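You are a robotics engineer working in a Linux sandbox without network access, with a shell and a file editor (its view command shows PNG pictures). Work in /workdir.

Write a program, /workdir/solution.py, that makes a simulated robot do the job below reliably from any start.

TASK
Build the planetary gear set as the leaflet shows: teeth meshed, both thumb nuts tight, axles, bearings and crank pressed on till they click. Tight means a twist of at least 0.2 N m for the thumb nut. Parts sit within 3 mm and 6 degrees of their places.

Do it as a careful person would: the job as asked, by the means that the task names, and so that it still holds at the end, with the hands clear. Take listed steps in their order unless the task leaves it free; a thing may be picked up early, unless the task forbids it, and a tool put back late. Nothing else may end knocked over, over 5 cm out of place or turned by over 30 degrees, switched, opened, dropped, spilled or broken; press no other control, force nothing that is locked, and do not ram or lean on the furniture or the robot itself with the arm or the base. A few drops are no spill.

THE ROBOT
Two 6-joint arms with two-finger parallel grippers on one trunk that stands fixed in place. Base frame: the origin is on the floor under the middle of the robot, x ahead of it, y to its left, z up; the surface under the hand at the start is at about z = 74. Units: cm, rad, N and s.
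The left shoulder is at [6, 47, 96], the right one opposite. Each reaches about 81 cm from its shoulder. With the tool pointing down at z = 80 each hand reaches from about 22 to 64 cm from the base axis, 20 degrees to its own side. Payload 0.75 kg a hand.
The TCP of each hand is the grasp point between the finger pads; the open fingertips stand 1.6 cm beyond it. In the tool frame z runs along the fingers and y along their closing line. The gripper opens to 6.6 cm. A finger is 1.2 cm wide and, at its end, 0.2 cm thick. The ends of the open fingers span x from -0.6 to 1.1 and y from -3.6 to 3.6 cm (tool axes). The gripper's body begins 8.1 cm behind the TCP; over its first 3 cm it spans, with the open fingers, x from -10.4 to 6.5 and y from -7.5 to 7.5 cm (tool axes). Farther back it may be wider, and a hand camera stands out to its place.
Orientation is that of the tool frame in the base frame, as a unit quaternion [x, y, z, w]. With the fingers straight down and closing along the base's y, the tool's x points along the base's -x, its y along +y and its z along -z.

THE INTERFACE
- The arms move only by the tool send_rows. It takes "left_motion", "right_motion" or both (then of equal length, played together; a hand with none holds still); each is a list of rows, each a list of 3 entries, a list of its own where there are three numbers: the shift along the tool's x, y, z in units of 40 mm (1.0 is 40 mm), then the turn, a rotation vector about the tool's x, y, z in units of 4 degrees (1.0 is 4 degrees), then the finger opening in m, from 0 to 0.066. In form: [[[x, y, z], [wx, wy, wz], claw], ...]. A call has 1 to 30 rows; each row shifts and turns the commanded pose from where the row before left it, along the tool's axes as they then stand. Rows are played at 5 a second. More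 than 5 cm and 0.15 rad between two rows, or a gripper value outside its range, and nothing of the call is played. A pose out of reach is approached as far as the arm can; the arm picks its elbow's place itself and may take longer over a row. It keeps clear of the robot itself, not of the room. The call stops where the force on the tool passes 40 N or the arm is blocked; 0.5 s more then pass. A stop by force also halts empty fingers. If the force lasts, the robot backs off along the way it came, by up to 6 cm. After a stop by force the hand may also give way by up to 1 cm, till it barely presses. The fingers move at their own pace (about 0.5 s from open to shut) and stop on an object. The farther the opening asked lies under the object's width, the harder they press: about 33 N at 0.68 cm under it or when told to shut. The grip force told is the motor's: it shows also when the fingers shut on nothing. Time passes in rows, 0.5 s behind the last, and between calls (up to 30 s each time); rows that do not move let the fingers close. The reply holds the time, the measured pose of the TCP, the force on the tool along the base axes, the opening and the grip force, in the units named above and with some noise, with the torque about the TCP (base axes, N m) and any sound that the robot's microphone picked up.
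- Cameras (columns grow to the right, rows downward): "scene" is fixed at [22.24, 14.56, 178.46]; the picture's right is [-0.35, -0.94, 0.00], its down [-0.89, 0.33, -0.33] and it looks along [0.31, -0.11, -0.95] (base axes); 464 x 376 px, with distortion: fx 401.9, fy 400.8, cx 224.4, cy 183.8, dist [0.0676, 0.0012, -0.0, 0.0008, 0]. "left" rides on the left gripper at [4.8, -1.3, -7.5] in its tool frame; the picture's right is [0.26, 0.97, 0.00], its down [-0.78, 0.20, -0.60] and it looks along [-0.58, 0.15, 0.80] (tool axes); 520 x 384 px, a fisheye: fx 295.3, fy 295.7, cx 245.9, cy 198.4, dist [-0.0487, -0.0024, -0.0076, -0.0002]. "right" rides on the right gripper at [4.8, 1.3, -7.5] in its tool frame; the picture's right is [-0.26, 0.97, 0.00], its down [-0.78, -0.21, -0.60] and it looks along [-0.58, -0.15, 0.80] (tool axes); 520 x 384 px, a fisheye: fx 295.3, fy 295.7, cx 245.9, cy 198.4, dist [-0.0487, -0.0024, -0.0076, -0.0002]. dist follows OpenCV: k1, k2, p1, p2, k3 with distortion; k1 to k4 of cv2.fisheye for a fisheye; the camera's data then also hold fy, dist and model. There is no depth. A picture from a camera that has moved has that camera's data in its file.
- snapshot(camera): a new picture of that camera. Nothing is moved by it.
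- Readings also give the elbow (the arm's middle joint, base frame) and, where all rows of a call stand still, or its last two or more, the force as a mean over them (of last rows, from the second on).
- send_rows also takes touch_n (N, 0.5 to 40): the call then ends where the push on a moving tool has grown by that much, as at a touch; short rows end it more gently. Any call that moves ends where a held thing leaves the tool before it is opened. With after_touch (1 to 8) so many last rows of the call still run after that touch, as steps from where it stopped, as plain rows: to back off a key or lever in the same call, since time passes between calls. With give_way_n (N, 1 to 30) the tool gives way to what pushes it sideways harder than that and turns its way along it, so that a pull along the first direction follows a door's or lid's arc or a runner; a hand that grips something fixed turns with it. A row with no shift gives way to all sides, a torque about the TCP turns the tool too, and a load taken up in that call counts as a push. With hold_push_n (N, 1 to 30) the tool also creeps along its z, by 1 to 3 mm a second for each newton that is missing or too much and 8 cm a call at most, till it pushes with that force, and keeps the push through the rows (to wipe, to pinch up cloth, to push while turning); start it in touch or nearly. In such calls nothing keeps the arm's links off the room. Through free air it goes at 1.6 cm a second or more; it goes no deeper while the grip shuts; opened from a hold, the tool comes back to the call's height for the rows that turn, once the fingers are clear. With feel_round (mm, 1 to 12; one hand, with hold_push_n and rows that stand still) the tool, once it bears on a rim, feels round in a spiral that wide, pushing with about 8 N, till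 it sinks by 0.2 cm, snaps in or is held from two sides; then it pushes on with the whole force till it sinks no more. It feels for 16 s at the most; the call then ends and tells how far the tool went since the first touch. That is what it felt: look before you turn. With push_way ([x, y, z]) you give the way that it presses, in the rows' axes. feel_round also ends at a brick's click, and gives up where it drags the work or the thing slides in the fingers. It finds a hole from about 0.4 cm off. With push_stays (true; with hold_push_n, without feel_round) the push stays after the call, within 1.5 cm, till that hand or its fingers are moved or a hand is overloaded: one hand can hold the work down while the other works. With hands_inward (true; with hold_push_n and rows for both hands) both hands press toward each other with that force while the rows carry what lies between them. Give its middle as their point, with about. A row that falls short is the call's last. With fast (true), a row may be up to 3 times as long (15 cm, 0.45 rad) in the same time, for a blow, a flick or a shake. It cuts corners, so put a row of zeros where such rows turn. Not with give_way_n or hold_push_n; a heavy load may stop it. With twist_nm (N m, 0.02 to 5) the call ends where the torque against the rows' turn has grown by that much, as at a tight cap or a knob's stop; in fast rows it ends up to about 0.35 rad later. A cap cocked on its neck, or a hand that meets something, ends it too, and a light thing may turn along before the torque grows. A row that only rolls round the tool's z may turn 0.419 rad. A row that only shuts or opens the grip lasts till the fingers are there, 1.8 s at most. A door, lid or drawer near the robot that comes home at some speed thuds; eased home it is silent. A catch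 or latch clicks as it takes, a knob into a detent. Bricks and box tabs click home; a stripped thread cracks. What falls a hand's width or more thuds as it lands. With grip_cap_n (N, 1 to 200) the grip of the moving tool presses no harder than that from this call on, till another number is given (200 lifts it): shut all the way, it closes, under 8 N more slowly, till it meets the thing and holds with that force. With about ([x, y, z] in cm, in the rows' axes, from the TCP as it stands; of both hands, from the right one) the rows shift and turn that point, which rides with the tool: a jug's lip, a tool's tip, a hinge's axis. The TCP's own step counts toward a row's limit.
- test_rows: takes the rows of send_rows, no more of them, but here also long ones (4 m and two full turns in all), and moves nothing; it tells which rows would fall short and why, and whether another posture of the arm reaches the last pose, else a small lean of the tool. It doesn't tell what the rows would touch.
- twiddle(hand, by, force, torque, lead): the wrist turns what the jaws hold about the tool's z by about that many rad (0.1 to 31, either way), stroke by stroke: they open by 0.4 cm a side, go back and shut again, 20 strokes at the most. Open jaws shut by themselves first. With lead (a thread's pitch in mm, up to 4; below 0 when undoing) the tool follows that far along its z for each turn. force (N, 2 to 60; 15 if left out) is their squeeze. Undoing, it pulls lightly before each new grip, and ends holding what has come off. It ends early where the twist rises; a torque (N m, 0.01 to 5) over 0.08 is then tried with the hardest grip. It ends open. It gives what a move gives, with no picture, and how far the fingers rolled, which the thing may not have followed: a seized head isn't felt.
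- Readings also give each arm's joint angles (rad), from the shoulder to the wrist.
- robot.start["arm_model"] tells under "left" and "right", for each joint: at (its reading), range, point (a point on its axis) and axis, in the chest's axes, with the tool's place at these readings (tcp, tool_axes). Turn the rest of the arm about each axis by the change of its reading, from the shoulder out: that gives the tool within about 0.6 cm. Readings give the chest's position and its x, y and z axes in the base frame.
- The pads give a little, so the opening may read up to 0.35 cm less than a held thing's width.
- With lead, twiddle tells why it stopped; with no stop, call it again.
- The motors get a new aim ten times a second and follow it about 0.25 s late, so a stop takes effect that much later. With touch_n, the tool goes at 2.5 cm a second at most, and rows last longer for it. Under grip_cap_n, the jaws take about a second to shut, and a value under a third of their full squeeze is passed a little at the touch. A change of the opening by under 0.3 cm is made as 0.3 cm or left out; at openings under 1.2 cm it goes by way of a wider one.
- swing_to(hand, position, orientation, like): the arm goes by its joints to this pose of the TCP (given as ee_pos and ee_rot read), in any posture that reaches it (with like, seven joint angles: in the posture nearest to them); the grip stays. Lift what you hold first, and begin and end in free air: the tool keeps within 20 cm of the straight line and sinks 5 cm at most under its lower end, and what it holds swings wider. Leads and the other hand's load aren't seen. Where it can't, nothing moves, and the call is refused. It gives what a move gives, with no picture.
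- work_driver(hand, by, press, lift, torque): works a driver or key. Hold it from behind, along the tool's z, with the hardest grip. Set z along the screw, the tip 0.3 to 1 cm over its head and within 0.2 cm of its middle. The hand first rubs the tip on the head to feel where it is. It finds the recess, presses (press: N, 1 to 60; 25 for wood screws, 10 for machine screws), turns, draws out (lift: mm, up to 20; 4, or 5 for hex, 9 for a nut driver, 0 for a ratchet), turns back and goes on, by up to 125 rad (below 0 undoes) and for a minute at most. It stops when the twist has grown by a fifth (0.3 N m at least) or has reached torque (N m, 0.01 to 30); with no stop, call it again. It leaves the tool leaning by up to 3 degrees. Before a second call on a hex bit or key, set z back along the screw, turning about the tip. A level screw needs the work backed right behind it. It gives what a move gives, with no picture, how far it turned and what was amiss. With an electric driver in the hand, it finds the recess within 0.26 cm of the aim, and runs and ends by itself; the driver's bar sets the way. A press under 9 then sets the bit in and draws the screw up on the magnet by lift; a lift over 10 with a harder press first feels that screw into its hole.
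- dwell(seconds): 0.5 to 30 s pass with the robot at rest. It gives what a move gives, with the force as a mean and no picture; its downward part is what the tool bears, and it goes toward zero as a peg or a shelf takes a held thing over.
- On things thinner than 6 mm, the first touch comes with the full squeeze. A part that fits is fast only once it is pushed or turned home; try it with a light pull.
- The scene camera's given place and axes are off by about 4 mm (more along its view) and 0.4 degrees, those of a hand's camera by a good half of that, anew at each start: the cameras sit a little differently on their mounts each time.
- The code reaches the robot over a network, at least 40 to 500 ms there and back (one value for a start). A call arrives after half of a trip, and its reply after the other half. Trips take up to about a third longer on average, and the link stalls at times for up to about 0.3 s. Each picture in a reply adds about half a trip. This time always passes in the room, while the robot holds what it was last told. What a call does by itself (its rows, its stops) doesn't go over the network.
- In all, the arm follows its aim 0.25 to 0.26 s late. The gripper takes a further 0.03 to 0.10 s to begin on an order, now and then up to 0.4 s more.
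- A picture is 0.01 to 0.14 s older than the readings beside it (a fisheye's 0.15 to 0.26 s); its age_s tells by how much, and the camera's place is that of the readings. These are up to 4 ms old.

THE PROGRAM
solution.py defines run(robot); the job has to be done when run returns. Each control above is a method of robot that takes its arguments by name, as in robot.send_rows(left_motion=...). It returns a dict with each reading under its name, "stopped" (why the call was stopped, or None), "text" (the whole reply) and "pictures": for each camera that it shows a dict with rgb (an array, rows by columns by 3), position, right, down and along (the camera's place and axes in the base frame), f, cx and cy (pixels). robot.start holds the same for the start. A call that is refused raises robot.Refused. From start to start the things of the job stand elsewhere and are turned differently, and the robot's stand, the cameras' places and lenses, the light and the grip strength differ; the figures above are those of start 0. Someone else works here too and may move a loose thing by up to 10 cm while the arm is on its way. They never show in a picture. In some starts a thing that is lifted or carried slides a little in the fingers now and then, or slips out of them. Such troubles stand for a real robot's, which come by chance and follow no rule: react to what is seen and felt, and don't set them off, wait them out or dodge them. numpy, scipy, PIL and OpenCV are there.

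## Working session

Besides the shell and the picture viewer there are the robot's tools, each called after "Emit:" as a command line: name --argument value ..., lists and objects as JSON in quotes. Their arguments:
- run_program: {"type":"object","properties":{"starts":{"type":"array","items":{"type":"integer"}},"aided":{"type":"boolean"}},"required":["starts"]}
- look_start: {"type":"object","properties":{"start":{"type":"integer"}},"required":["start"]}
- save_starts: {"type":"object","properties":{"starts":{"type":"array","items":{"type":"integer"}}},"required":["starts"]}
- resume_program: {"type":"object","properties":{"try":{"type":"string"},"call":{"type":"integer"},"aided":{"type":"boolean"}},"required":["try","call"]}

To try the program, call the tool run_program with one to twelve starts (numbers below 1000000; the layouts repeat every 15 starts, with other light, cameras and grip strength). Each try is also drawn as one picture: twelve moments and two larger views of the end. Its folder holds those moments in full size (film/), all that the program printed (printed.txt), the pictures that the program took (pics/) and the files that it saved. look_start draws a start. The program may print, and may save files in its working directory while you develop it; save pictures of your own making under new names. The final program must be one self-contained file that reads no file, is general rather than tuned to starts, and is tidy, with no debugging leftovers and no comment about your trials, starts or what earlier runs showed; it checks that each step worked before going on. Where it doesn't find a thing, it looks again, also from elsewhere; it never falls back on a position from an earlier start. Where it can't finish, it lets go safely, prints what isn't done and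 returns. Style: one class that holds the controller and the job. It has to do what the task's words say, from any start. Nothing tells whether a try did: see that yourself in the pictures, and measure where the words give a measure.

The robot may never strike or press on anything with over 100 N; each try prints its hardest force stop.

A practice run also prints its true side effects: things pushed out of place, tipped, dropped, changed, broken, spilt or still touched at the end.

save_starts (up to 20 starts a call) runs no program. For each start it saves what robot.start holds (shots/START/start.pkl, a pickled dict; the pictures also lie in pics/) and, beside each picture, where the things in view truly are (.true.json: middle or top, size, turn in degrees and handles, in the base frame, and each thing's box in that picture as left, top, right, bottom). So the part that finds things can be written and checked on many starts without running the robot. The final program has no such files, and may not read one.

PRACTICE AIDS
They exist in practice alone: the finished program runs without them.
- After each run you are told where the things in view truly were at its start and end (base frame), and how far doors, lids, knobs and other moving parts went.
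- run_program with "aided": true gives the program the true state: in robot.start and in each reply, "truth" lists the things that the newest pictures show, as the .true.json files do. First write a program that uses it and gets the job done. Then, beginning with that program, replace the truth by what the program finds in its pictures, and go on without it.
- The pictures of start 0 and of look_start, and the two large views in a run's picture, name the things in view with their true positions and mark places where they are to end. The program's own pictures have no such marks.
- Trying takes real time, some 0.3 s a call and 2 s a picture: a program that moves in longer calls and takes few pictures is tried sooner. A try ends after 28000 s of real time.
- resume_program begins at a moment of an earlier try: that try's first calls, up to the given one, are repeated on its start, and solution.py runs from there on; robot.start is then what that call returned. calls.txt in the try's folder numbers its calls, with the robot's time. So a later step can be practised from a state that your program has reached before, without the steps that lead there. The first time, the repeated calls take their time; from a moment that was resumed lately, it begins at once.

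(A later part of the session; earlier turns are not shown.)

```bash
cd /workdir && wc -l src/* && cat src/a_head.py src/b_shapes.py
```

```text
  163 src/a_head.py
  162 src/b_shapes.py
  275 src/c_vision.py
  225 src/d_control.py
  237 src/e_hand.py
 1062 total
"""Builds the planetary gear set of the leaflet with two soft arms and their cameras.

Lengths are in cm, poses are 4 x 4 matrices in the base frame unless a name says otherwise.
"""
from types import SimpleNamespace

import cv2
import numpy as np
from scipy.linalg import block_diag
from scipy.optimize import least_squares
from scipy.spatial.transform import Rotation

TABLE = 74.0
TABLE_FRONT = 39.5
UP = np.array([0.0, 0.0, 1.0])
SHOULDER = {"left": np.array([6.0, 47.0, 96.0]), "right": np.array([6.0, -47.0, 96.0])}
MIRROR = {"left": -1, "right": 1}
JOINT_LOW = np.array([-3.05, -1.81, 0.04, -3.05, -1.83, -3.05])
JOINT_HIGH = np.array([3.05, 1.22, 3.10, 3.05, 2.19, 3.05])
# Half the range of commands over which friction keeps each joint still (rad).
DEAD_BAND = np.array([2.3, 14.0, 7.5, 3.5, 4.0, 4.0]) * 1e-3
# The joints' stiffness (N m per rad), and those that make fine moves: waist, shoulder, wrist and roll.
STIFFNESS = np.array([370.0, 370.0, 370.0, 130.0, 130.0, 130.0])
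FINE_JOINTS = [0, 1, 4, 5]
# The middle of the fingers' ends in the tool frame, and their widest opening.
TIPS = np.array([0.3, 0.0, 1.7])
OPEN = 6.6
EXACT = 1e-4
# The fingertips travel at this height, above all that stands on the table.
SAFE = 87.0


# ---------------------------------------------------------------- geometry

def rot_z(angle):
    c, s = np.cos(angle), np.sin(angle)
    return np.array([[c, -s, 0.0], [s, c, 0.0], [0.0, 0.0, 1.0]])


def rot_y(angle):
    c, s = np.cos(angle), np.sin(angle)
    return np.array([[c, 0.0, s], [0.0, 1.0, 0.0], [-s, 0.0, c]])


def turn(vector):
    return Rotation.from_rotvec(vector).as_matrix()


def turn_vector(matrix):
    return Rotation.from_matrix(matrix).as_rotvec()


def pose(place, axes=None):
    out = np.eye(4)
    out[:3, 3] = place
    if axes is not None:
        out[:3, :3] = axes
    return out


def upright(x, y, z=TABLE, yaw=0.0):
    return pose([x, y, z], rot_z(yaw))


def inverse(frame):
    return pose(-frame[:3, 3] @ frame[:3, :3], frame[:3, :3].T)


def apply(frame, points):
    return np.asarray(points) @ frame[:3, :3].T + frame[:3, 3]


def shifted(frame, by):
    return pose(frame[:3, 3] + by, frame[:3, :3])


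def raised(frame, height):
    return shifted(frame, height * UP)


def difference(goal, frame):
    """The shift and the turn, along the base's axes, that take frame to goal."""
    return np.r_[goal[:3, 3] - frame[:3, 3], turn_vector(goal[:3, :3] @ frame[:3, :3].T)]


def moved(frame, step):
    return pose(frame[:3, 3] + step[:3], turn(step[3:]) @ frame[:3, :3])


def bridged(start, end):
    """The poses from one to another, in steps that a row may take."""
    step = difference(end, start)
    count = int(max(np.linalg.norm(step[:3]) / 4.8, np.linalg.norm(step[3:]) / 0.145)) + 1
    return [moved(start, step * (k + 1) / count) for k in range(count)]


def yaw_of(frame):
    return np.arctan2(frame[1, 0] - frame[0, 1], frame[0, 0] + frame[1, 1])


def lean_of(frame):
    """The angle between a frame's z and the vertical, in degrees."""
    return np.degrees(np.arccos(np.clip(frame[2, 2], -1, 1)))


def wrap(angle, period=2 * np.pi):
    return (angle + period / 2) % period - period / 2


def heading(angle):
    return np.array([np.cos(angle), np.sin(angle), 0.0])


def apart(a, b):
    """The level distance of two places."""
    return np.linalg.norm(np.asarray(a)[..., :2] - np.asarray(b)[..., :2], axis=-1)


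def hand_pose(tips, azimuth, tilt=0.0):
    """The tool with its fingertips at a place, facing the azimuth and pointing ahead by the tilt."""
    axes = rot_z(azimuth) @ rot_y(np.pi - tilt)
    return pose(np.asarray(tips) - axes @ TIPS, axes)


def bearing(hand, place):
    x, y = np.asarray(place)[:2] - SHOULDER[hand][:2]
    return np.arctan2(y, x)


def arm_pose(hand, joints):
    m = MIRROR[hand]
    waist = rot_z(m * joints[0])
    forearm = waist @ rot_y(joints[1] + joints[2])
    wrist = SHOULDER[hand] + waist @ rot_y(joints[1]) @ [5.955, 0.0, 30.0] + 30.0 * forearm[:, 2]
    axes = forearm @ rot_z(m * joints[3]) @ rot_y(joints[4]) @ rot_z(m * joints[5])
    return pose(wrist + 19.98 * axes[:, 2], axes)


def arm_joints(hand, tool):
    """The joints that reach a pose with elbow up and wrist bent down, or None."""
    m = MIRROR[hand]
    wrist = tool[:3, 3] - 19.98 * tool[:3, 2] - SHOULDER[hand]
    upper, crook = np.hypot(5.955, 30.0), np.arctan2(5.955, 30.0)
    cosine = (wrist @ wrist - upper ** 2 - 30.0 ** 2) / (2 * upper * 30.0)
    if abs(cosine) > 1:
        return None
    elbow, waist = np.arccos(cosine), np.arctan2(wrist[1], wrist[0])
    pitch = (np.arctan2(np.hypot(wrist[0], wrist[1]), wrist[2])
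             - np.arctan2(30.0 * np.sin(elbow), upper + 30.0 * cosine))
    rest = (rot_z(waist) @ rot_y(pitch + elbow)).T @ tool[:3, :3]
    return np.array([m * waist, pitch - crook, elbow + crook, m * np.arctan2(rest[1, 2], rest[0, 2]),
                     np.arccos(np.clip(rest[2, 2], -1, 1)), m * np.arctan2(rest[2, 1], -rest[2, 0])])


def strain_of(joints):
    """Nothing for a posture well away from the joints' ends and from straight ones; endless for one too near."""
    if joints is None:
        return np.inf
    slack = min(joints[2] - 0.5, joints[4] - 0.2, 1.7 - abs(joints[3]),
                np.min(joints - JOINT_LOW) - 0.05, np.min(JOINT_HIGH - joints + [0, 0.15, 0, 0, 0, 0]) - 0.2)
    return np.inf if slack < 0 or joints[1] > JOINT_HIGH[1] - 0.06 else 6 * max(0.28 - slack, 0)


# ---------------------------------------------------------------- the parts

def circle(radius, x=0.0, y=0.0, count=36):
    angle = np.arange(count) * 2 * np.pi / count
    return np.c_[x + radius * np.cos(angle), y + radius * np.sin(angle)]


def polygon(corners, spacing):
    corners = np.asarray(corners, float)
    sides = zip(corners, np.roll(corners, -1, axis=0))
    return np.vstack([np.linspace(a, b, max(1, round(np.linalg.norm(b - a) / spacing)), endpoint=False)
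                      for a, b in sides])


def rectangle(half_x, half_y, spacing):
    return polygon([[half_x, half_y], [-half_x, half_y], [-half_x, -half_y], [half_x, -half_y]], spacing)


def toothed(count, flank, spacing):
    """A gear's outline with a tooth on the x axis; flank lists (radius, half width) from root to tip."""
    flank = np.asarray(flank, float)
    tooth = np.vstack([flank * [1, -1], flank[::-1]])
    return polygon(np.vstack([tooth @ rot_z(2 * np.pi * k / count)[:2, :2].T for k in range(count)]), spacing)


def shape(colour, solids, marks=()):
    """A part as the cameras see it, standing on z = 0.

    Solids are prisms (outlines, bottom, top) of one colour. Marks are level outlines
    (points, height, colour) with that colour on their left.
    """
    return {"colour": colour, "solids": solids, "marks": list(marks),
            "radius": max(np.linalg.norm(lines[0], axis=1).max() for lines, _, _ in solids),
            "height": max(top for _, _, top in solids)}


PLATE_TOP = 1.8
POST_TOP = 7.8
# How far the plate may seem to have moved between two looks (a covariance).
PLATE_DOUBT = np.diag(np.square([0.3, 0.3, 0.15, 0.01, 0.01, 0.02]))
POSTS = np.array([[8.0, 0.0, 0.0], [-8.0, 0.0, 0.0]])
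AXLES = np.array([[3.6, 0.0, 0.0], [-3.6, 0.0, 0.0], [0.0, 3.6, 0.0], [0.0, -3.6, 0.0]])
# Where the parts stand in their rack, whose x runs along the row of axles.
RACK = {"axle": [[x, 0.0, 0.2] for x in (6.3, 2.1, -2.1, -6.3)], "sun": [[-4.8, -4.6, 0.8]],
        "bearing": [[1.2, -4.6, 2.2], [6.2, -4.6, 2.2]]}
# How far above its foot each part is taken, and its width there.
GRIPS = {"bearing": (0.4, 2.2), "axle": (1.9, 0.8), "ring": (0.5, 1.3), "planet": (1.7, 1.8), "sun": (2.25, 1.8),
         "sleeve": (1.9, 1.8), "bridge": (0.35, 3.2), "nut": (0.35, 2.85), "collar": (0.45, 1.55),
         "crank": (0.5, 5.25), "knob": (1.7, 1.5)}
TOOTH_PITCH = {"ring": np.pi / 18, "planet": np.pi / 6, "sun": np.pi / 6}
# The room that a part takes up, as rounded blocks: x, y, half length, half width, rounding, top.
BULKS = {"plate": [(0, 0, 9.8, 7.2, 0, PLATE_TOP), (8, 0, 0, 0, 0.4, POST_TOP), (-8, 0, 0, 0, 0.4, POST_TOP)],
         "bridge": [(0, 0, 9.4, 1.6, 0, 1.0)], "rack": [(0, -2.3, 8.5, 4.5, 0, 1.2)],
         "axle": [(0, 0, 0, 0, 0.65, 1.45), (0, 0, 0, 0, 0.4, 4.2)],
         "planet": [(0, 0, 0, 0, 2.0, 1.1), (0, 0, 0, 0, 0.9, 2.6)],
         "sun": [(0, 0, 0, 0, 2.0, 1.9), (0, 0, 0, 0, 0.9, 2.9), (0, 0, 0, 0, 0.4, 7.4)]}
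PINION = toothed(12, [[1.44, .21], [1.8, .14], [2.0, .04]], 0.16)
SEAL = [(circle(0.94), 0.7, "dark"), (circle(0.6, count=20)[::-1], 0.7, "dark")]
SHAPES = {
    "plate": shape("grey", [([rectangle(9.8, 7.2, 0.45)], 0.4, PLATE_TOP)]),
    "post": shape("any", [([circle(0.4, count=16)], PLATE_TOP, POST_TOP - 0.1)]),
    "shaft": shape("any", [([circle(0.4, count=16)], 2.9, 7.3)]),
    "bearing": shape(None, [([circle(1.1)], 0, 0.7)], SEAL),
    "axle": shape(None, [([circle(0.4, count=16)], 0, 4.2), ([circle(0.65, count=24)], 1.2, 1.32)],
                  [(circle(0.65, count=24), 1.32, "steel"), (circle(0.39, count=16), 4.12, "steel")]),
    "ring": shape("blue", [([circle(6.6, count=120), toothed(36, [[5.72, .27], [5.2, .03]], 0.3)[::-1]], 0, 1.4)]),
    "planet": shape("yellow", [([PINION], 0, 1.1), ([circle(0.89)], 1.1, 2.6)],
                    [(circle(0.42, count=20), 2.6, "dark")]),
    "sun": shape("red", [([PINION], 1.0, 1.9), ([circle(0.9)], 1.9, 2.9)]),
    "sleeve": shape("white", [([circle(0.9)], 0.08, 3.36)], [(circle(0.44, count=20), 3.36, "dark")]),
    "bridge": shape("orange", [([rectangle(9.4, 1.6, 0.4)], 0, 1.0)],
                    [(circle(0.445, x, 0, 14), 1.0, "dark") for x, _, _ in POSTS]),
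    "nut": shape("dark", [([circle(1.41)], 0, 0.84)], [(circle(0.655, count=20)[::-1], 0.82, "dark")]),
    "collar": shape("green", [([circle(0.78)], 0, 1.05)], [(circle(0.42, count=20), 1.05, "dark")]),
    "crank": shape("green", [([circle(2.63, count=60)], 0, 1.3)]),
    "knob": shape("purple", [([circle(0.68)], 0, 1.55), ([circle(0.77)], 1.55, 2.4), ([circle(0.55)], 2.4, 2.65)]),
}


def new_part(kind, frame):
    return SimpleNamespace(kind=kind, frame=frame, built=False)


def blocks_of(part):
    rows = BULKS.get(part.kind) or [(0, 0, 0, 0, SHAPES[part.kind]["radius"], SHAPES[part.kind]["height"])]
    return [(inverse(part.frame @ upright(x, y, top)), [half_x, half_y], rounding)
            for x, y, half_x, half_y, rounding, top in rows]


def clearance(points, parts):
    """How far points stay from the table and from parts; a gap above them counts fourfold."""
    least = 4 * (points[:, 2].min() - TABLE)
    for part in parts:
        for to_top, half, rounding in blocks_of(part):
            local = apply(to_top, points)
            beside = np.linalg.norm(np.maximum(np.abs(local[:, :2]) - half, 0), axis=1) - rounding
            least = min(least, np.maximum(beside, 4 * local[:, 2]).min())
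    return least


def room(kind, frame, parts):
    """How far a part's outline at a frame stays from those of other parts."""
    line = SHAPES[kind]["solids"][0][0][0]
    points = apply(frame, np.c_[np.vstack([line, 0.5 * line, [[0, 0]]]), np.zeros(2 * len(line) + 1)])
    return min([99.0] + [np.linalg.norm(np.maximum(np.abs(apply(to_top, points)[:, :2]) - half, 0), axis=1).min()
                         - rounding for part in parts for to_top, half, rounding in blocks_of(part)[:1]])


def holds_of(kind, off_middle=False):
    """The ways to hold an upright part, as its pose in the tool frame, the steepest first."""
    spots = [(0, 0)]
    if kind == "ring":
        spots = [(0, 5.9), (0, -5.9)]
    elif kind == "bridge" and off_middle:
        spots = [(x, 0) for x in (0, 3, -3)]
    return [inverse(hand_pose([x, y, GRIPS[kind][0] + 0.3 * np.sin(tilt)], 0, tilt))
            for tilt in np.radians(np.arange(0, 41, 4)) for x, y in spots]


def yaws_of(kind):
    """The turns about its axis that leave a part the same to the fingers."""
    return [0, np.pi] if kind == "bridge" else np.radians(np.arange(0, 360, 10))


def finger_sections(opening, side):
    """The corners of one finger's cross-sections from its end to its root, in the tool frame."""
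    sections = [(0.0, -0.2, 0.82, 0.1), (2.5, -1.1, 1.3, 1.35), (5.0, -2.1, 2.0, 2.55), (5.8, -2.4, 2.85, 2.85),
                (6.6, -2.7, 3.1, 3.0), (7.5, -2.6, 2.6, 3.0), (9.3, -2.1, 2.1, 3.0)]
    return np.array([[[x, side * (opening / 2 + y), 1.6 - depth]
                      for x, y in ((back, .1 * depth), (front, .1 * depth), (front, outer), (back, outer))]
                     for depth, back, front, outer in sections])


def hand_points(hand, opening):
    """Points all over the fingers, the gripper's body and its camera, in the tool frame."""
    points = []
    for side in (1, -1):
        sections = finger_sections(opening, side)
        rings = np.concatenate([np.linspace(sections, np.roll(sections, 1, axis=1), 4, endpoint=False)[k]
                                for k in range(4)], axis=1)
        points.append(np.linspace(rings[:-1], rings[1:], 3, endpoint=False).reshape(-1, 3))
    points.append([[x, y, -7.8] for x in (-2.5, 0, 2.5) for y in np.arange(-7.5, 7.6, 1.5)])
    points.append([[x, 1.3 * MIRROR[hand] + y, z] for x, z in ((4, -8), (5, -7.4), (6.4, -8.6)) for y in (-1, 0, 1)])
    points.append([[x, y, -10.5] for x in (-5, -8, -10.5) for y in (-2.5, 0, 2.5)])
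    return np.vstack(points)


def finger_outline(hand):
    """Points and tangents on the edges of the open fingers' ends, in the tool frame."""
    points, tangents = [], []
    for side in (1, -1):
        near = side == MIRROR[hand]
        back, front = np.array([-0.2, -0.008, 1.616]), np.array([0.82, -0.008, 1.616])
        edges = [([1.18, 1.09, -0.384], front + [0, 0.136 * near, 0], 12), (front, back, 7),
                 (back, [-1.275, 0.294, -1.384], 14)]
        for start, end, count in edges:
            line = (np.linspace(start, end, count + 4)[2:-2] + [0, OPEN / 2, 0]) * [1, side, 1]
            points.append(line)
            tangents.append(np.tile(side * (line[1] - line[0]), (count, 1)))
    return np.vstack(points), np.vstack(tangents)
```

```bash
cd /workdir && cat src/c_vision.py src/d_control.py
```

```text
# ---------------------------------------------------------------- seeing

# How much a pixel looks like each colour, from the logarithms of its green and blue shares
# and of its brightness, all counted from the wood of the table.
COLOURS = {
    "steel": lambda g, b, light: 1.6 * np.clip(b, -0.1, 0.5),
    "grey": lambda g, b, light: np.clip(1.2 * b - light, -0.3, 0.9),
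    "dark": lambda g, b, light: -light,
    "white": lambda g, b, light: 2.0 * (light + (2 * b - g) / 3),
    "yellow": lambda g, b, light: 1.5 * np.clip(g - b - 1.5 * np.abs(g), -0.25, 0.6),
    "orange": lambda g, b, light: 0.7 * np.clip(-b - 2 * np.abs(g + 0.43), -0.7, 0.9),
    "red": lambda g, b, light: np.clip(-g - 0.1, 0, 0.9),
    "blue": lambda g, b, light: np.clip(b - 0.3, 0, 1.0),
    "green": lambda g, b, light: np.clip(g - 0.05, 0, 0.8),
    "purple": lambda g, b, light: 1.5 * np.clip(np.minimum(b + 0.1, b - 2 * g), 0, 0.6),
}


def camera_pose(picture):
    axes = np.array([picture["right"], picture["down"], picture["along"]], float).T
    return pose(picture["position"], Rotation.from_matrix(axes).as_matrix())


def project(view, points):
    """The pixels of points that are given in the camera's frame."""
    x, y, z = np.moveaxis(points, -1, 0)
    k = view["dist"]
    if view["model"] == "fisheye":
        off = np.hypot(x, y) + 1e-12
        angle = np.minimum(np.arctan2(off, z), 1.3)
        a2 = angle ** 2
        scale = angle * (1 + a2 * (k[0] + a2 * (k[1] + a2 * (k[2] + a2 * k[3])))) / off
        x, y = x * scale, y * scale
    else:
        x, y = x / z, y / z
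        r2 = x * x + y * y
        scale = 1 + r2 * (k[0] + r2 * (k[1] + r2 * k[4]))
        x, y = (x * scale + 2 * k[2] * x * y + k[3] * (r2 + 2 * x * x),
                y * scale + k[2] * (r2 + 2 * y * y) + 2 * k[3] * x * y)
    return np.stack([view["f"] * x + view["cx"], view["fy"] * y + view["cy"]], axis=-1)


def pixels_of(view, points):
    return project(view, apply(inverse(view["eye"]), points))


def on_level(view, pixels, height):
    """Where the rays through pixels meet the level of that height."""
    lens = np.array([[view["f"], 0, view["cx"]], [0, view["fy"], view["cy"]], [0, 0, 1]])
    undistort = cv2.fisheye.undistortPoints if view["model"] == "fisheye" else cv2.undistortPoints
    flat = undistort(np.asarray(pixels, float).reshape(-1, 1, 2), lens, np.asarray(view["dist"], float))[:, 0]
    rays = np.c_[flat, np.ones(len(flat))] @ view["eye"][:3, :3].T
    origin = view["eye"][:3, 3]
    return origin + rays * ((height - origin[2]) / np.minimum(rays[:, 2], -1e-3))[:, None]


def sample(image, pixels, outside=None):
    grid = pixels.reshape(len(pixels), -1, 2).astype(np.float32)
    border = cv2.BORDER_REPLICATE if outside is None else cv2.BORDER_CONSTANT
    values = cv2.remap(image, grid, None, cv2.INTER_LINEAR, borderMode=border, borderValue=outside or 0)
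    return values.reshape(pixels.shape[:-1] + image.shape[2:])


def make_view(picture, eye):
    """A picture made ready for measuring, taken from the pose eye."""
    view = {key: picture[key] for key in ("f", "fy", "cx", "cy", "dist", "model")}
    smooth = cv2.GaussianBlur(np.asarray(picture["rgb"], np.float32), (0, 0), 0.7)
    rows, columns = np.indices(smooth.shape[:2])
    blind = np.hypot(columns - view["cx"], rows - view["cy"]) > 0.94 * view["f"]
    view.update(eye=eye, rgb=smooth, wood=np.zeros(3), maps={}, blind=blind.astype(np.uint8) * 255)
    return view


def wood_colour(view):
    """The logarithm of the table's colour in a view, or None where too little of it shows."""
    grid = np.stack(np.meshgrid(np.arange(42.0, 74), np.arange(-55.0, 55), [TABLE]), axis=-1).reshape(-1, 3)
    pixels = pixels_of(view, grid)
    colours = sample(view["rgb"], pixels)[sample(view["blind"], pixels, 255) == 0]
    colours = colours[(colours[:, 0] > 1.25 * colours[:, 2]) & (colours[:, 0] > 70) & (colours[:, 0] < 250)]
    return np.log(np.median(colours, axis=0) + 12) if len(colours) > 60 else None


def shares(view):
    if "shares" not in view["maps"]:
        red, green, blue = np.moveaxis((np.log(view["rgb"] + 12) - view["wood"]).astype(np.float32), -1, 0)
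        view["maps"]["shares"] = green - red, blue - red, (red + green + blue) / 3
    return view["maps"]["shares"]


def colour_map(view, colour):
    if colour not in view["maps"]:
        view["maps"][colour] = COLOURS[colour](*shares(view))
    return view["maps"][colour]


def fill(mask, outlines, value=255):
    cv2.fillPoly(mask, [np.round(np.clip(line, -3000, 3000) * 16).astype(np.int32) for line in outlines],
                 float(value), shift=4)


def slices(view, form, frame):
    """Level cuts through a shape, close enough to cover it in a view: their heights and outlines in pixels."""
    seen = inverse(view["eye"]) @ frame
    for lines, bottom, top in form["solids"]:
        low, high = ([project(view, apply(seen, np.c_[line, np.full(len(line), z)])) for line in lines]
                     for z in (bottom, top))
        for share in np.linspace(0, 1, int(min(np.abs(high[0] - low[0]).max() / 1.5, 80)) + 2):
            yield frame[2, 3] + bottom + share * (top - bottom), [a + share * (b - a) for a, b in zip(low, high)]


def paint(view, form, frame, mask=None):
    """Marks the pixels that a shape covers."""
    mask = np.zeros_like(view["blind"]) if mask is None else mask
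    for _, outlines in slices(view, form, frame):
        fill(mask, outlines)
    return mask


def skyline(view, forms):
    """For each pixel, the height at which its ray first meets one of the (shape, frame) pairs."""
    heights = np.zeros(view["blind"].shape, np.float32)
    for height, outlines in sorted((cut for form in forms for cut in slices(view, *form)), key=lambda cut: cut[0]):
        fill(heights, outlines, height)
    return heights


def paint_fingers(view, mount, opening):
    """Marks the pixels that the fingers of a camera's own hand cover."""
    mask = np.zeros_like(view["blind"])
    for side in (1, -1):
        sections = finger_sections(opening, side)
        pixels = project(view, apply(inverse(mount), np.linspace(sections, np.roll(sections, 1, axis=1), 4)))
        for k in range(len(sections) - 1):
            fill(mask, [cv2.convexHull(pixels[:, k:k + 2].reshape(-1, 2).astype(np.float32))[:, 0]])
    return mask


def edge_pixels(view, seen, points, tangents):
    """The pixels of edge points, and the directions there from the edges' left to their right."""
    pixels = project(view, apply(seen, points))
    along = project(view, apply(seen, points + 0.01 * tangents)) - pixels
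    along /= np.linalg.norm(along, axis=1, keepdims=True) + 1e-12
    return pixels, np.c_[-along[:, 1], along[:, 0]]


def outline(view, part, frame):
    """The points, tangents and colours of the edges that a part shows to a view."""
    seen = inverse(view["eye"]) @ frame
    eye = inverse(seen)[:3, 3]
    pieces = []

    def level(line, heights):
        along = np.roll(line, -1, axis=0) - np.roll(line, 1, axis=0)
        along /= np.linalg.norm(along, axis=1, keepdims=True)
        return np.c_[line, np.broadcast_to(heights, len(line))], np.c_[along, np.zeros(len(line))]

    for lines, bottom, top in part["solids"] if part["colour"] else ():
        for line in lines:
            points, along = level(line, top)
            facing = ((eye - points) * np.cross(along, UP)).sum(axis=1)
            points[facing > 0, 2] = bottom
            pieces.append((points, along))
            heights = np.arange(bottom + 0.12, top - 0.05, 0.16)
            for k in np.flatnonzero((facing > 0) != (np.roll(facing, 1) > 0)) if len(line) <= 60 else ():
                corner = line[k] if abs(facing[k]) < abs(facing[k - 1]) else line[k - 1]
                pieces.append((np.c_[np.tile(corner, (len(heights), 1)), heights],
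                               np.tile(-UP if facing[k] > 0 else UP, (len(heights), 1))))
    edges = []
    if pieces:
        points, tangents = (np.vstack(column) for column in zip(*pieces))
        pixels, normals = edge_pixels(view, seen, points, tangents)
        covered = paint(view, part, frame)
        keep = (sample(covered, pixels + 2.2 * normals) < 60) & (sample(covered, pixels - 1.2 * normals) > 190)
        edges.append((points[keep], tangents[keep], np.full(keep.sum(), part["colour"], object)))
    for line, height, colour in part["marks"]:
        edges.append((*level(line, height), np.full(len(line), colour, object)))
    return tuple(np.concatenate(column) for column in zip(*edges))


def contrast(view, colours, inner, outer):
    out = np.zeros(inner.shape[:-1], np.float32)
    for colour in set(colours):
        mine = colours == colour
        if colour == "any":
            ratio = (sample(view["rgb"], inner[mine]) + 12) / (sample(view["rgb"], outer[mine]) + 12)
            out[mine] = 0.5 * np.minimum(np.linalg.norm(np.log(ratio), axis=-1), 0.45)
        else:
            out[mine] = sample(colour_map(view, colour), inner[mine]) - sample(colour_map(view, colour), outer[mine])
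    return out


def find_edges(view, colours, pixels, normals, reach):
    """How far along each normal the best edge lies, and whether there is one."""
    steps = np.arange(-reach, reach + 0.01, 0.5)
    line = pixels[:, None] + steps[:, None] * normals[:, None]
    drop = contrast(view, colours, line - normals[:, None], line + normals[:, None])
    best = np.argmax(np.minimum(drop, 0.25 + 0.3 * drop) * (1 - 0.3 * (steps / reach) ** 2), axis=1)
    across = steps[best, None] + np.arange(-2.5, 2.51, 0.5)
    profile = sample(view["rgb"], pixels[:, None] + across[..., None] * normals[:, None])
    change = profile[:, :1] - profile[:, -1:]
    inside = ((profile - profile[:, -1:]) * change).sum(axis=2) / ((change ** 2).sum(axis=2) + 1e-6)
    offsets = steps[best] + 0.5 * np.clip(inside[:, 1:-1], 0, 1).sum(axis=1) - 2.25
    return offsets, drop[np.arange(len(best)), best] > 0.09


def best_shift(view, colours, pixels, normals, reach):
    """The shift in the picture that lays an outline best onto edges."""
    steps = np.linspace(-reach, reach, 2 * int(reach / 1.5) + 1)
    shifts = np.stack(np.meshgrid(steps, steps), axis=-1).reshape(-1, 2)
    grid = pixels[:, None] + shifts
    drop = contrast(view, colours, grid - 1.5 * normals[:, None], grid + 1.5 * normals[:, None])
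    score = np.clip(drop, -0.1, 0.4).sum(axis=0) * (1 - 0.15 * (shifts ** 2).sum(axis=1) / reach ** 2)
    return shifts[np.argmax(score)]


def fit_edges(view, edges_at, guess, doubt, search=0, blind=None):
    """Moves a frame until its edges lie on those of the picture.

    doubt is the covariance of the guess along and about the base's axes, search how many pixels it
    may be off. The edges of one colour may all seem a little wider or narrower than they are.
    Gives the frame, the share of the edge points in sight that were found, their number, and the
    doubt that is left.
    """
    blind = view["blind"] if blind is None else view["blind"] | blind
    blind = cv2.dilate(blind, np.ones((5, 5), np.uint8))
    to_eye, frame = inverse(view["eye"]), guess
    for stage, reach in enumerate(([search] if search else []) + [5, 3, 2, 2]):
        points, tangents, colours = edges_at(frame)
        pixels, normals = edge_pixels(view, to_eye @ frame, points, tangents) if len(points) else (points, points)
        shown = sample(blind, pixels, 255) == 0 if len(points) else np.zeros(0, bool)
        if shown.sum() < 8:
            return guess, 0.0, 0, doubt
        points, colours, pixels, normals = points[shown], colours[shown], pixels[shown], normals[shown]
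        if search and stage == 0:
            goals, found = pixels + best_shift(view, colours, pixels, normals, search), np.ones(len(points), bool)
        else:
            offsets, found = find_edges(view, colours, pixels, normals, reach)
            goals = pixels + offsets[:, None] * normals
        trust = found / (0.25 ** 2 * max(1.0, found.sum() / 20))
        groups = (colours[:, None] == np.array(sorted(set(colours)), object)).astype(float)
        widths = np.zeros(groups.shape[1])
        prior = block_diag(np.linalg.inv(doubt), np.eye(len(widths)) / 0.4 ** 2)
        for _ in range(4):
            world = apply(frame, points)
            pixels = project(view, apply(to_eye, world))
            miss = ((goals - pixels) * normals).sum(axis=1) - groups @ widths
            slope = np.stack([((project(view, apply(to_eye, world + 1e-3 * axis)) - pixels) * normals).sum(axis=1)
                              for axis in np.eye(3)], axis=1) / 1e-3
            slope = np.c_[slope, np.cross(world - frame[:3, 3], slope), groups]
            weight = trust / (1 + (miss / (0.35 * reach if reach > 2 else 0.7)) ** 2) ** 2
            left = np.linalg.inv(slope.T @ (slope * weight[:, None]) + prior)
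            step = left @ (slope.T @ (weight * miss) + prior @ np.r_[difference(guess, frame), -widths])
            frame, widths = moved(frame, step[:6]), widths + step[6:]
    good = found & (np.abs(miss) < 0.9)
    return frame, good.mean(), int(good.sum()), left[:6, :6]


def fit_part(view, part, guess, spread, search=0, blind=None):
    return fit_edges(view, lambda frame: outline(view, part, frame), guess, np.diag(np.square(spread)), search, blind)


def joint_outline(view, forms, cover, origin):
    """The edges that several (shape, frame) pairs show past all that may cover them, in the frame origin."""
    heights, edges = skyline(view, forms + cover), []
    for form, frame in forms:
        points, tangents, colours = outline(view, form, frame)
        if len(points):
            pixels, normals = edge_pixels(view, inverse(view["eye"]) @ frame, points, tangents)
            before = np.maximum(*(sample(heights, pixels + off * normals) for off in (2.2, 4.0)))
            shown = before < apply(frame, points)[:, 2] + 0.2
            local = inverse(origin) @ frame
            edges.append((apply(local, points[shown]), tangents[shown] @ local[:3, :3].T, colours[shown]))
    return tuple(np.concatenate(column) for column in zip(*edges))


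class GearSetBuilder:
    """The controller of both arms and the job."""

    def __init__(self, robot):
        self.robot = robot
        self.reply = robot.start
        self.aim = {hand: self.reading(hand) for hand in SHOULDER}
        self.claw = {hand: OPEN for hand in SHOULDER}
        self.lead = {hand: np.zeros(6) for hand in SHOULDER}
        self.sag = {hand: np.array([0, -0.009, 0, 0, 0, 0]) for hand in SHOULDER}
        self.given_mount = {hand: inverse(self.reading(hand)) @ camera_pose(robot.start["pictures"][hand])
                            for hand in SHOULDER}
        self.mount = dict(self.given_mount)
        self.joint_error = {hand: np.zeros(6) for hand in SHOULDER}
        self.place_error = {hand: np.zeros(3) for hand in SHOULDER}
        self.wood = {}
        self.clicks = 0
        self.parts = []
        self.plate = None

    # ------------------------------------------------------------ moving

    def reading(self, hand):
        """The tool's pose as the motors tell it."""
        return pose(self.reply[hand + "_ee_pos"], Rotation.from_quat(self.reply[hand + "_ee_rot"]).as_matrix())

    def motor_joints(self, hand, reading):
        joints = arm_joints(hand, reading)
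        return np.array(self.reply[hand + "_joint angles"])[[0, 1, 3, 4, 5, 6]] if joints is None else joints

    def corrected(self, hand, reading):
        """Where the tool truly is at a reading."""
        joints = self.motor_joints(hand, reading) + self.joint_error[hand]
        return shifted(arm_pose(hand, joints), self.place_error[hand])

    def tool(self, hand):
        return self.corrected(hand, self.reading(hand))

    def tips(self, hand):
        return apply(self.tool(hand), TIPS)

    def opening(self, hand):
        return self.reply[hand + "_gripper_width"]

    def joints_for(self, hand, tool):
        """What the motors read when the tool truly has that pose, or None."""
        joints = arm_joints(hand, shifted(tool, -self.place_error[hand]))
        return None if joints is None else joints - self.joint_error[hand]

    def strain(self, hand, tool):
        return strain_of(self.joints_for(hand, tool))

    def joints(self, hand):
        return self.motor_joints(hand, self.reading(hand))

    def note(self, hand, reply, aim=None):
        """Takes in a reply; without an aim, the commanded pose is now the measured one."""
        self.reply = reply
        self.clicks += any(sound in str(reply.get("heard", "")) for sound in ("snap", "click"))
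        self.aim[hand] = self.reading(hand) if aim is None else aim
        if aim is None:
            self.lead[hand] = np.clip(-self.sag[hand], -DEAD_BAND, DEAD_BAND)
        return reply

    def play(self, hand, aims, rest=0, **options):
        """Sends the commanded pose through a list of poses, with still rows after them."""
        aims = [step for start, end in zip([self.aim[hand], *aims], aims) for step in bridged(start, end)]
        aims += [aims[-1] if aims else self.aim[hand]] * rest
        for first in range(0, len(aims), 30):
            rows, last = [], self.aim[hand]
            for aim in aims[first:first + 30]:
                step = inverse(last) @ aim
                rows.append([np.round(step[:3, 3] / 4, 7).tolist(),
                             np.round(np.degrees(turn_vector(step[:3, :3])) / 4, 7).tolist(), self.claw[hand] / 100])
                last = aim
            reply = self.robot.send_rows(**{hand + "_motion": rows}, **options)
            self.note(hand, reply, None if reply["stopped"] else last)
            if reply["stopped"]:
                break
        return self.reply

    def drive(self, hand, path, rest=0, free=True, load=0.0, **options):
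        """Takes the joints along a path, commanding each ahead of it by its sag and its friction.

        A move in free air shows the sag anew; load is a further offset at the path's end.
        """
        aims, last = [], self.joints(hand)
        whole = np.abs(np.diff([last, *path], axis=0)).sum(axis=0)
        for count, joints in enumerate(path, 1):
            pull = np.clip((joints - last) / np.minimum(0.002, whole / len(path) + 1e-9), -1, 1)
            behind = np.maximum(0.85 * DEAD_BAND - np.sign(pull) * self.lead[hand], 0)
            self.lead[hand] = self.lead[hand] + pull * behind
            command = joints + self.sag[hand] + self.lead[hand] + load * count / len(path)
            aims.append(arm_pose(hand, command))
            last = joints
        reply = self.play(hand, aims, rest, **options)
        if free and not reply["stopped"]:
            self.sag[hand] = command - self.lead[hand] - self.joints(hand)
        return reply

    def go(self, hand, goal, pace=3.5, **options):
        """Moves the tool straight to a pose, by pace cm a row at the most."""
        start, now, end = self.tool(hand), self.joints(hand), self.joints_for(hand, goal)
        if end is None:
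            raise RuntimeError("a pose is out of reach")
        rows = 1.5 * max(np.linalg.norm(goal[:3, 3] - start[:3, 3]) / pace, np.abs(end - now).max() / 0.11,
                         np.linalg.norm(difference(goal, start)[3:]) / 0.1)
        ways = np.linspace(0, 1, int(np.ceil(max(rows, 1))) + 1)[1:]
        path = []
        for way in ways ** 2 * (3 - 2 * ways):
            between = now + way * (end - now)
            axes = arm_pose(hand, between + self.joint_error[hand])[:3, :3]
            joints = self.joints_for(hand, pose(start[:3, 3] + way * (goal[:3, 3] - start[:3, 3]), axes))
            path.append(between if joints is None else joints)
        path = np.array(path)
        still = np.abs(path - now).max(axis=0) < 0.003
        path[:, still] = now[still]
        return self.drive(hand, path, **options)

    def jacobian(self, hand, point):
        """How a point of the tool moves (cm per rad) and the tool turns with each joint."""
        joints = self.joints(hand) + self.joint_error[hand]
        here = arm_pose(hand, joints) @ pose(point)
        return np.stack([difference(arm_pose(hand, joints + 1e-5 * unit) @ pose(point), here) / 1e-5
                         for unit in np.eye(6)], axis=1)

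    def nudge(self, hand, shift, yaw, point=TIPS, wiggle=0.02):
        """Moves a point of the tool a short way with the fewest joints, rolling to and fro to keep them loose."""
        slopes, step = self.jacobian(hand, point), np.zeros(6)
        step[FINE_JOINTS] = np.linalg.solve(slopes[np.ix_([0, 1, 2, 5], FINE_JOINTS)], np.r_[shift, yaw])
        slight = np.abs(step) * np.linalg.norm(slopes[:3], axis=0) < 0.025
        slight[1] |= abs(shift[2]) < 0.1
        slight[5] = False
        step[slight & (step * self.lead[hand] < 0)] = 0
        path = self.joints(hand) + np.outer([0.3, 0.6, 0.85, 1.0], step)
        path[:, 5] += wiggle * np.array([1, 0, -1, 0])
        return self.drive(hand, path)

    def push(self, hand, force, point=TIPS, wiggle=0.0):
        """Presses a point of the tool straight down on what it touches; gives the point's height."""
        torque = -force * self.jacobian(hand, point)[2] / 100
        self.lead[hand] = np.clip(torque / 1.5, -1, 1) * 0.85 * DEAD_BAND
        before = self.motor_joints(hand, self.aim[hand])
        command = self.joints(hand) + self.sag[hand] + self.lead[hand] + torque / STIFFNESS
        path = before + np.outer([0.35, 0.7, 1, 1, 1, 1], command - before)
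        path[:, 5] += wiggle * np.array([0.5, 1, 0, -1, -0.5, 0])
        self.play(hand, [arm_pose(hand, joints) for joints in path])
        return apply(self.tool(hand), point)[2]

    def grip(self, hand, opening, **options):
        self.claw[hand] = float(np.clip(opening, 0, OPEN))
        self.play(hand, [], rest=1, **options)
        return self.opening(hand)

    # ------------------------------------------------------------ looking

    def look(self, camera):
        """A new view; that of a hand knows the tool's pose and leaves out its own fingers."""
        if camera != "scene":
            self.play(camera, [], rest=1)
        picture = self.robot.snapshot(camera=camera)["pictures"][camera]
        if camera == "scene":
            view = make_view(picture, camera_pose(picture))
        else:
            reading = camera_pose(picture) @ inverse(self.given_mount[camera])
            tool = self.corrected(camera, reading)
            view = make_view(picture, tool @ self.mount[camera])
            view.update(reading=reading, tool=tool, rim=view["blind"])
            view["blind"] = view["rim"] | paint_fingers(view, self.mount[camera], self.opening(camera))
        if self.wood.get(camera) is None:
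            self.wood[camera] = wood_colour(view)
        if self.wood[camera] is not None:
            view["wood"] = self.wood[camera]
        return view

    def find_fingers(self, hand, view):
        """Takes the camera's true place on the hand from where it shows the open fingers."""
        points, tangents = finger_outline(hand)
        colours = np.full(len(points), "dark", object)
        local = dict(view, eye=self.given_mount[hand], blind=view["rim"])
        frame, share, _, _ = fit_edges(local, lambda _: (points, tangents, colours), np.eye(4),
                                       np.diag(np.square([0.4] * 3 + [EXACT] * 3)), search=20)
        if share > 0.75:
            self.mount[hand] = inverse(frame) @ self.given_mount[hand]
        return share > 0.75

    def calibrate(self, sights):
        """Fits the errors of the joints' readings to sights (hand, reading, plate in the tool frame)."""
        def misses(x):
            errors = dict(zip(SHOULDER, x[3:].reshape(2, 9)))
            out = [error / [.02, .02, .02, .06, .04, .08, .3, .3, .4] for error in errors.values()]
            for hand, reading, seen in sights:
                tool = shifted(arm_pose(hand, self.motor_joints(hand, reading) + errors[hand][:6]), errors[hand][6:])
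                out.append(difference(tool @ seen, upright(x[0], x[1], TABLE, x[2])) / ([0.08] * 3 + [0.005] * 3))
            return np.concatenate(out)

        start = np.r_[self.plate.frame[:2, 3], yaw_of(self.plate.frame), np.zeros(18)]
        fit = least_squares(misses, start, loss="soft_l1", f_scale=2)
        for hand, error in zip(SHOULDER, fit.x[3:].reshape(2, 9)):
            self.joint_error[hand], self.place_error[hand] = error[:6], error[6:]
        self.plate.frame = upright(fit.x[0], fit.x[1], TABLE, fit.x[2])
        return np.sqrt(np.mean(fit.fun[18:] ** 2))

    def hidden(self, view, part):
        """The pixels where other parts may stand before a part."""
        mask = np.zeros_like(view["blind"])
        eye = view["eye"][:3, 3]
        for other in self.parts:
            before = np.linalg.norm(other.frame[:3, 3] - eye) < np.linalg.norm(part.frame[:3, 3] - eye)
            if other is not part and other.kind not in ("plate", "rack") and (before or part is self.plate):
                paint(view, SHAPES[other.kind], other.frame, mask)
        return mask

    def spot(self, view, part, slack, search=0, rise=0.1, lean=0.005, phase=True):
        """Fits a part to a view, trying every phase of its teeth; tells the share of its edges found."""
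        pitch = TOOTH_PITCH.get(part.kind, 0)
        spread = [slack, slack, rise, lean, lean, 0.1 * slack if part.kind in ("plate", "bridge") else pitch + EXACT]
        blind = self.hidden(view, part)
        fits = [fit_part(view, SHAPES[part.kind], part.frame @ upright(0, 0, 0, pitch * k / 4), spread, search, blind)
                for k in range(4 if pitch and phase else 1)]
        frame, share, count, _ = max(fits, key=lambda fit: fit[1])
        self.trace("spot", part.kind, share, count, 10 * difference(frame, part.frame)[:3], np.degrees(difference(frame, part.frame)[3:]))
        if share > 0.55 and count >= 12:
            part.frame = frame
        return share > 0.55 and count >= 12
```

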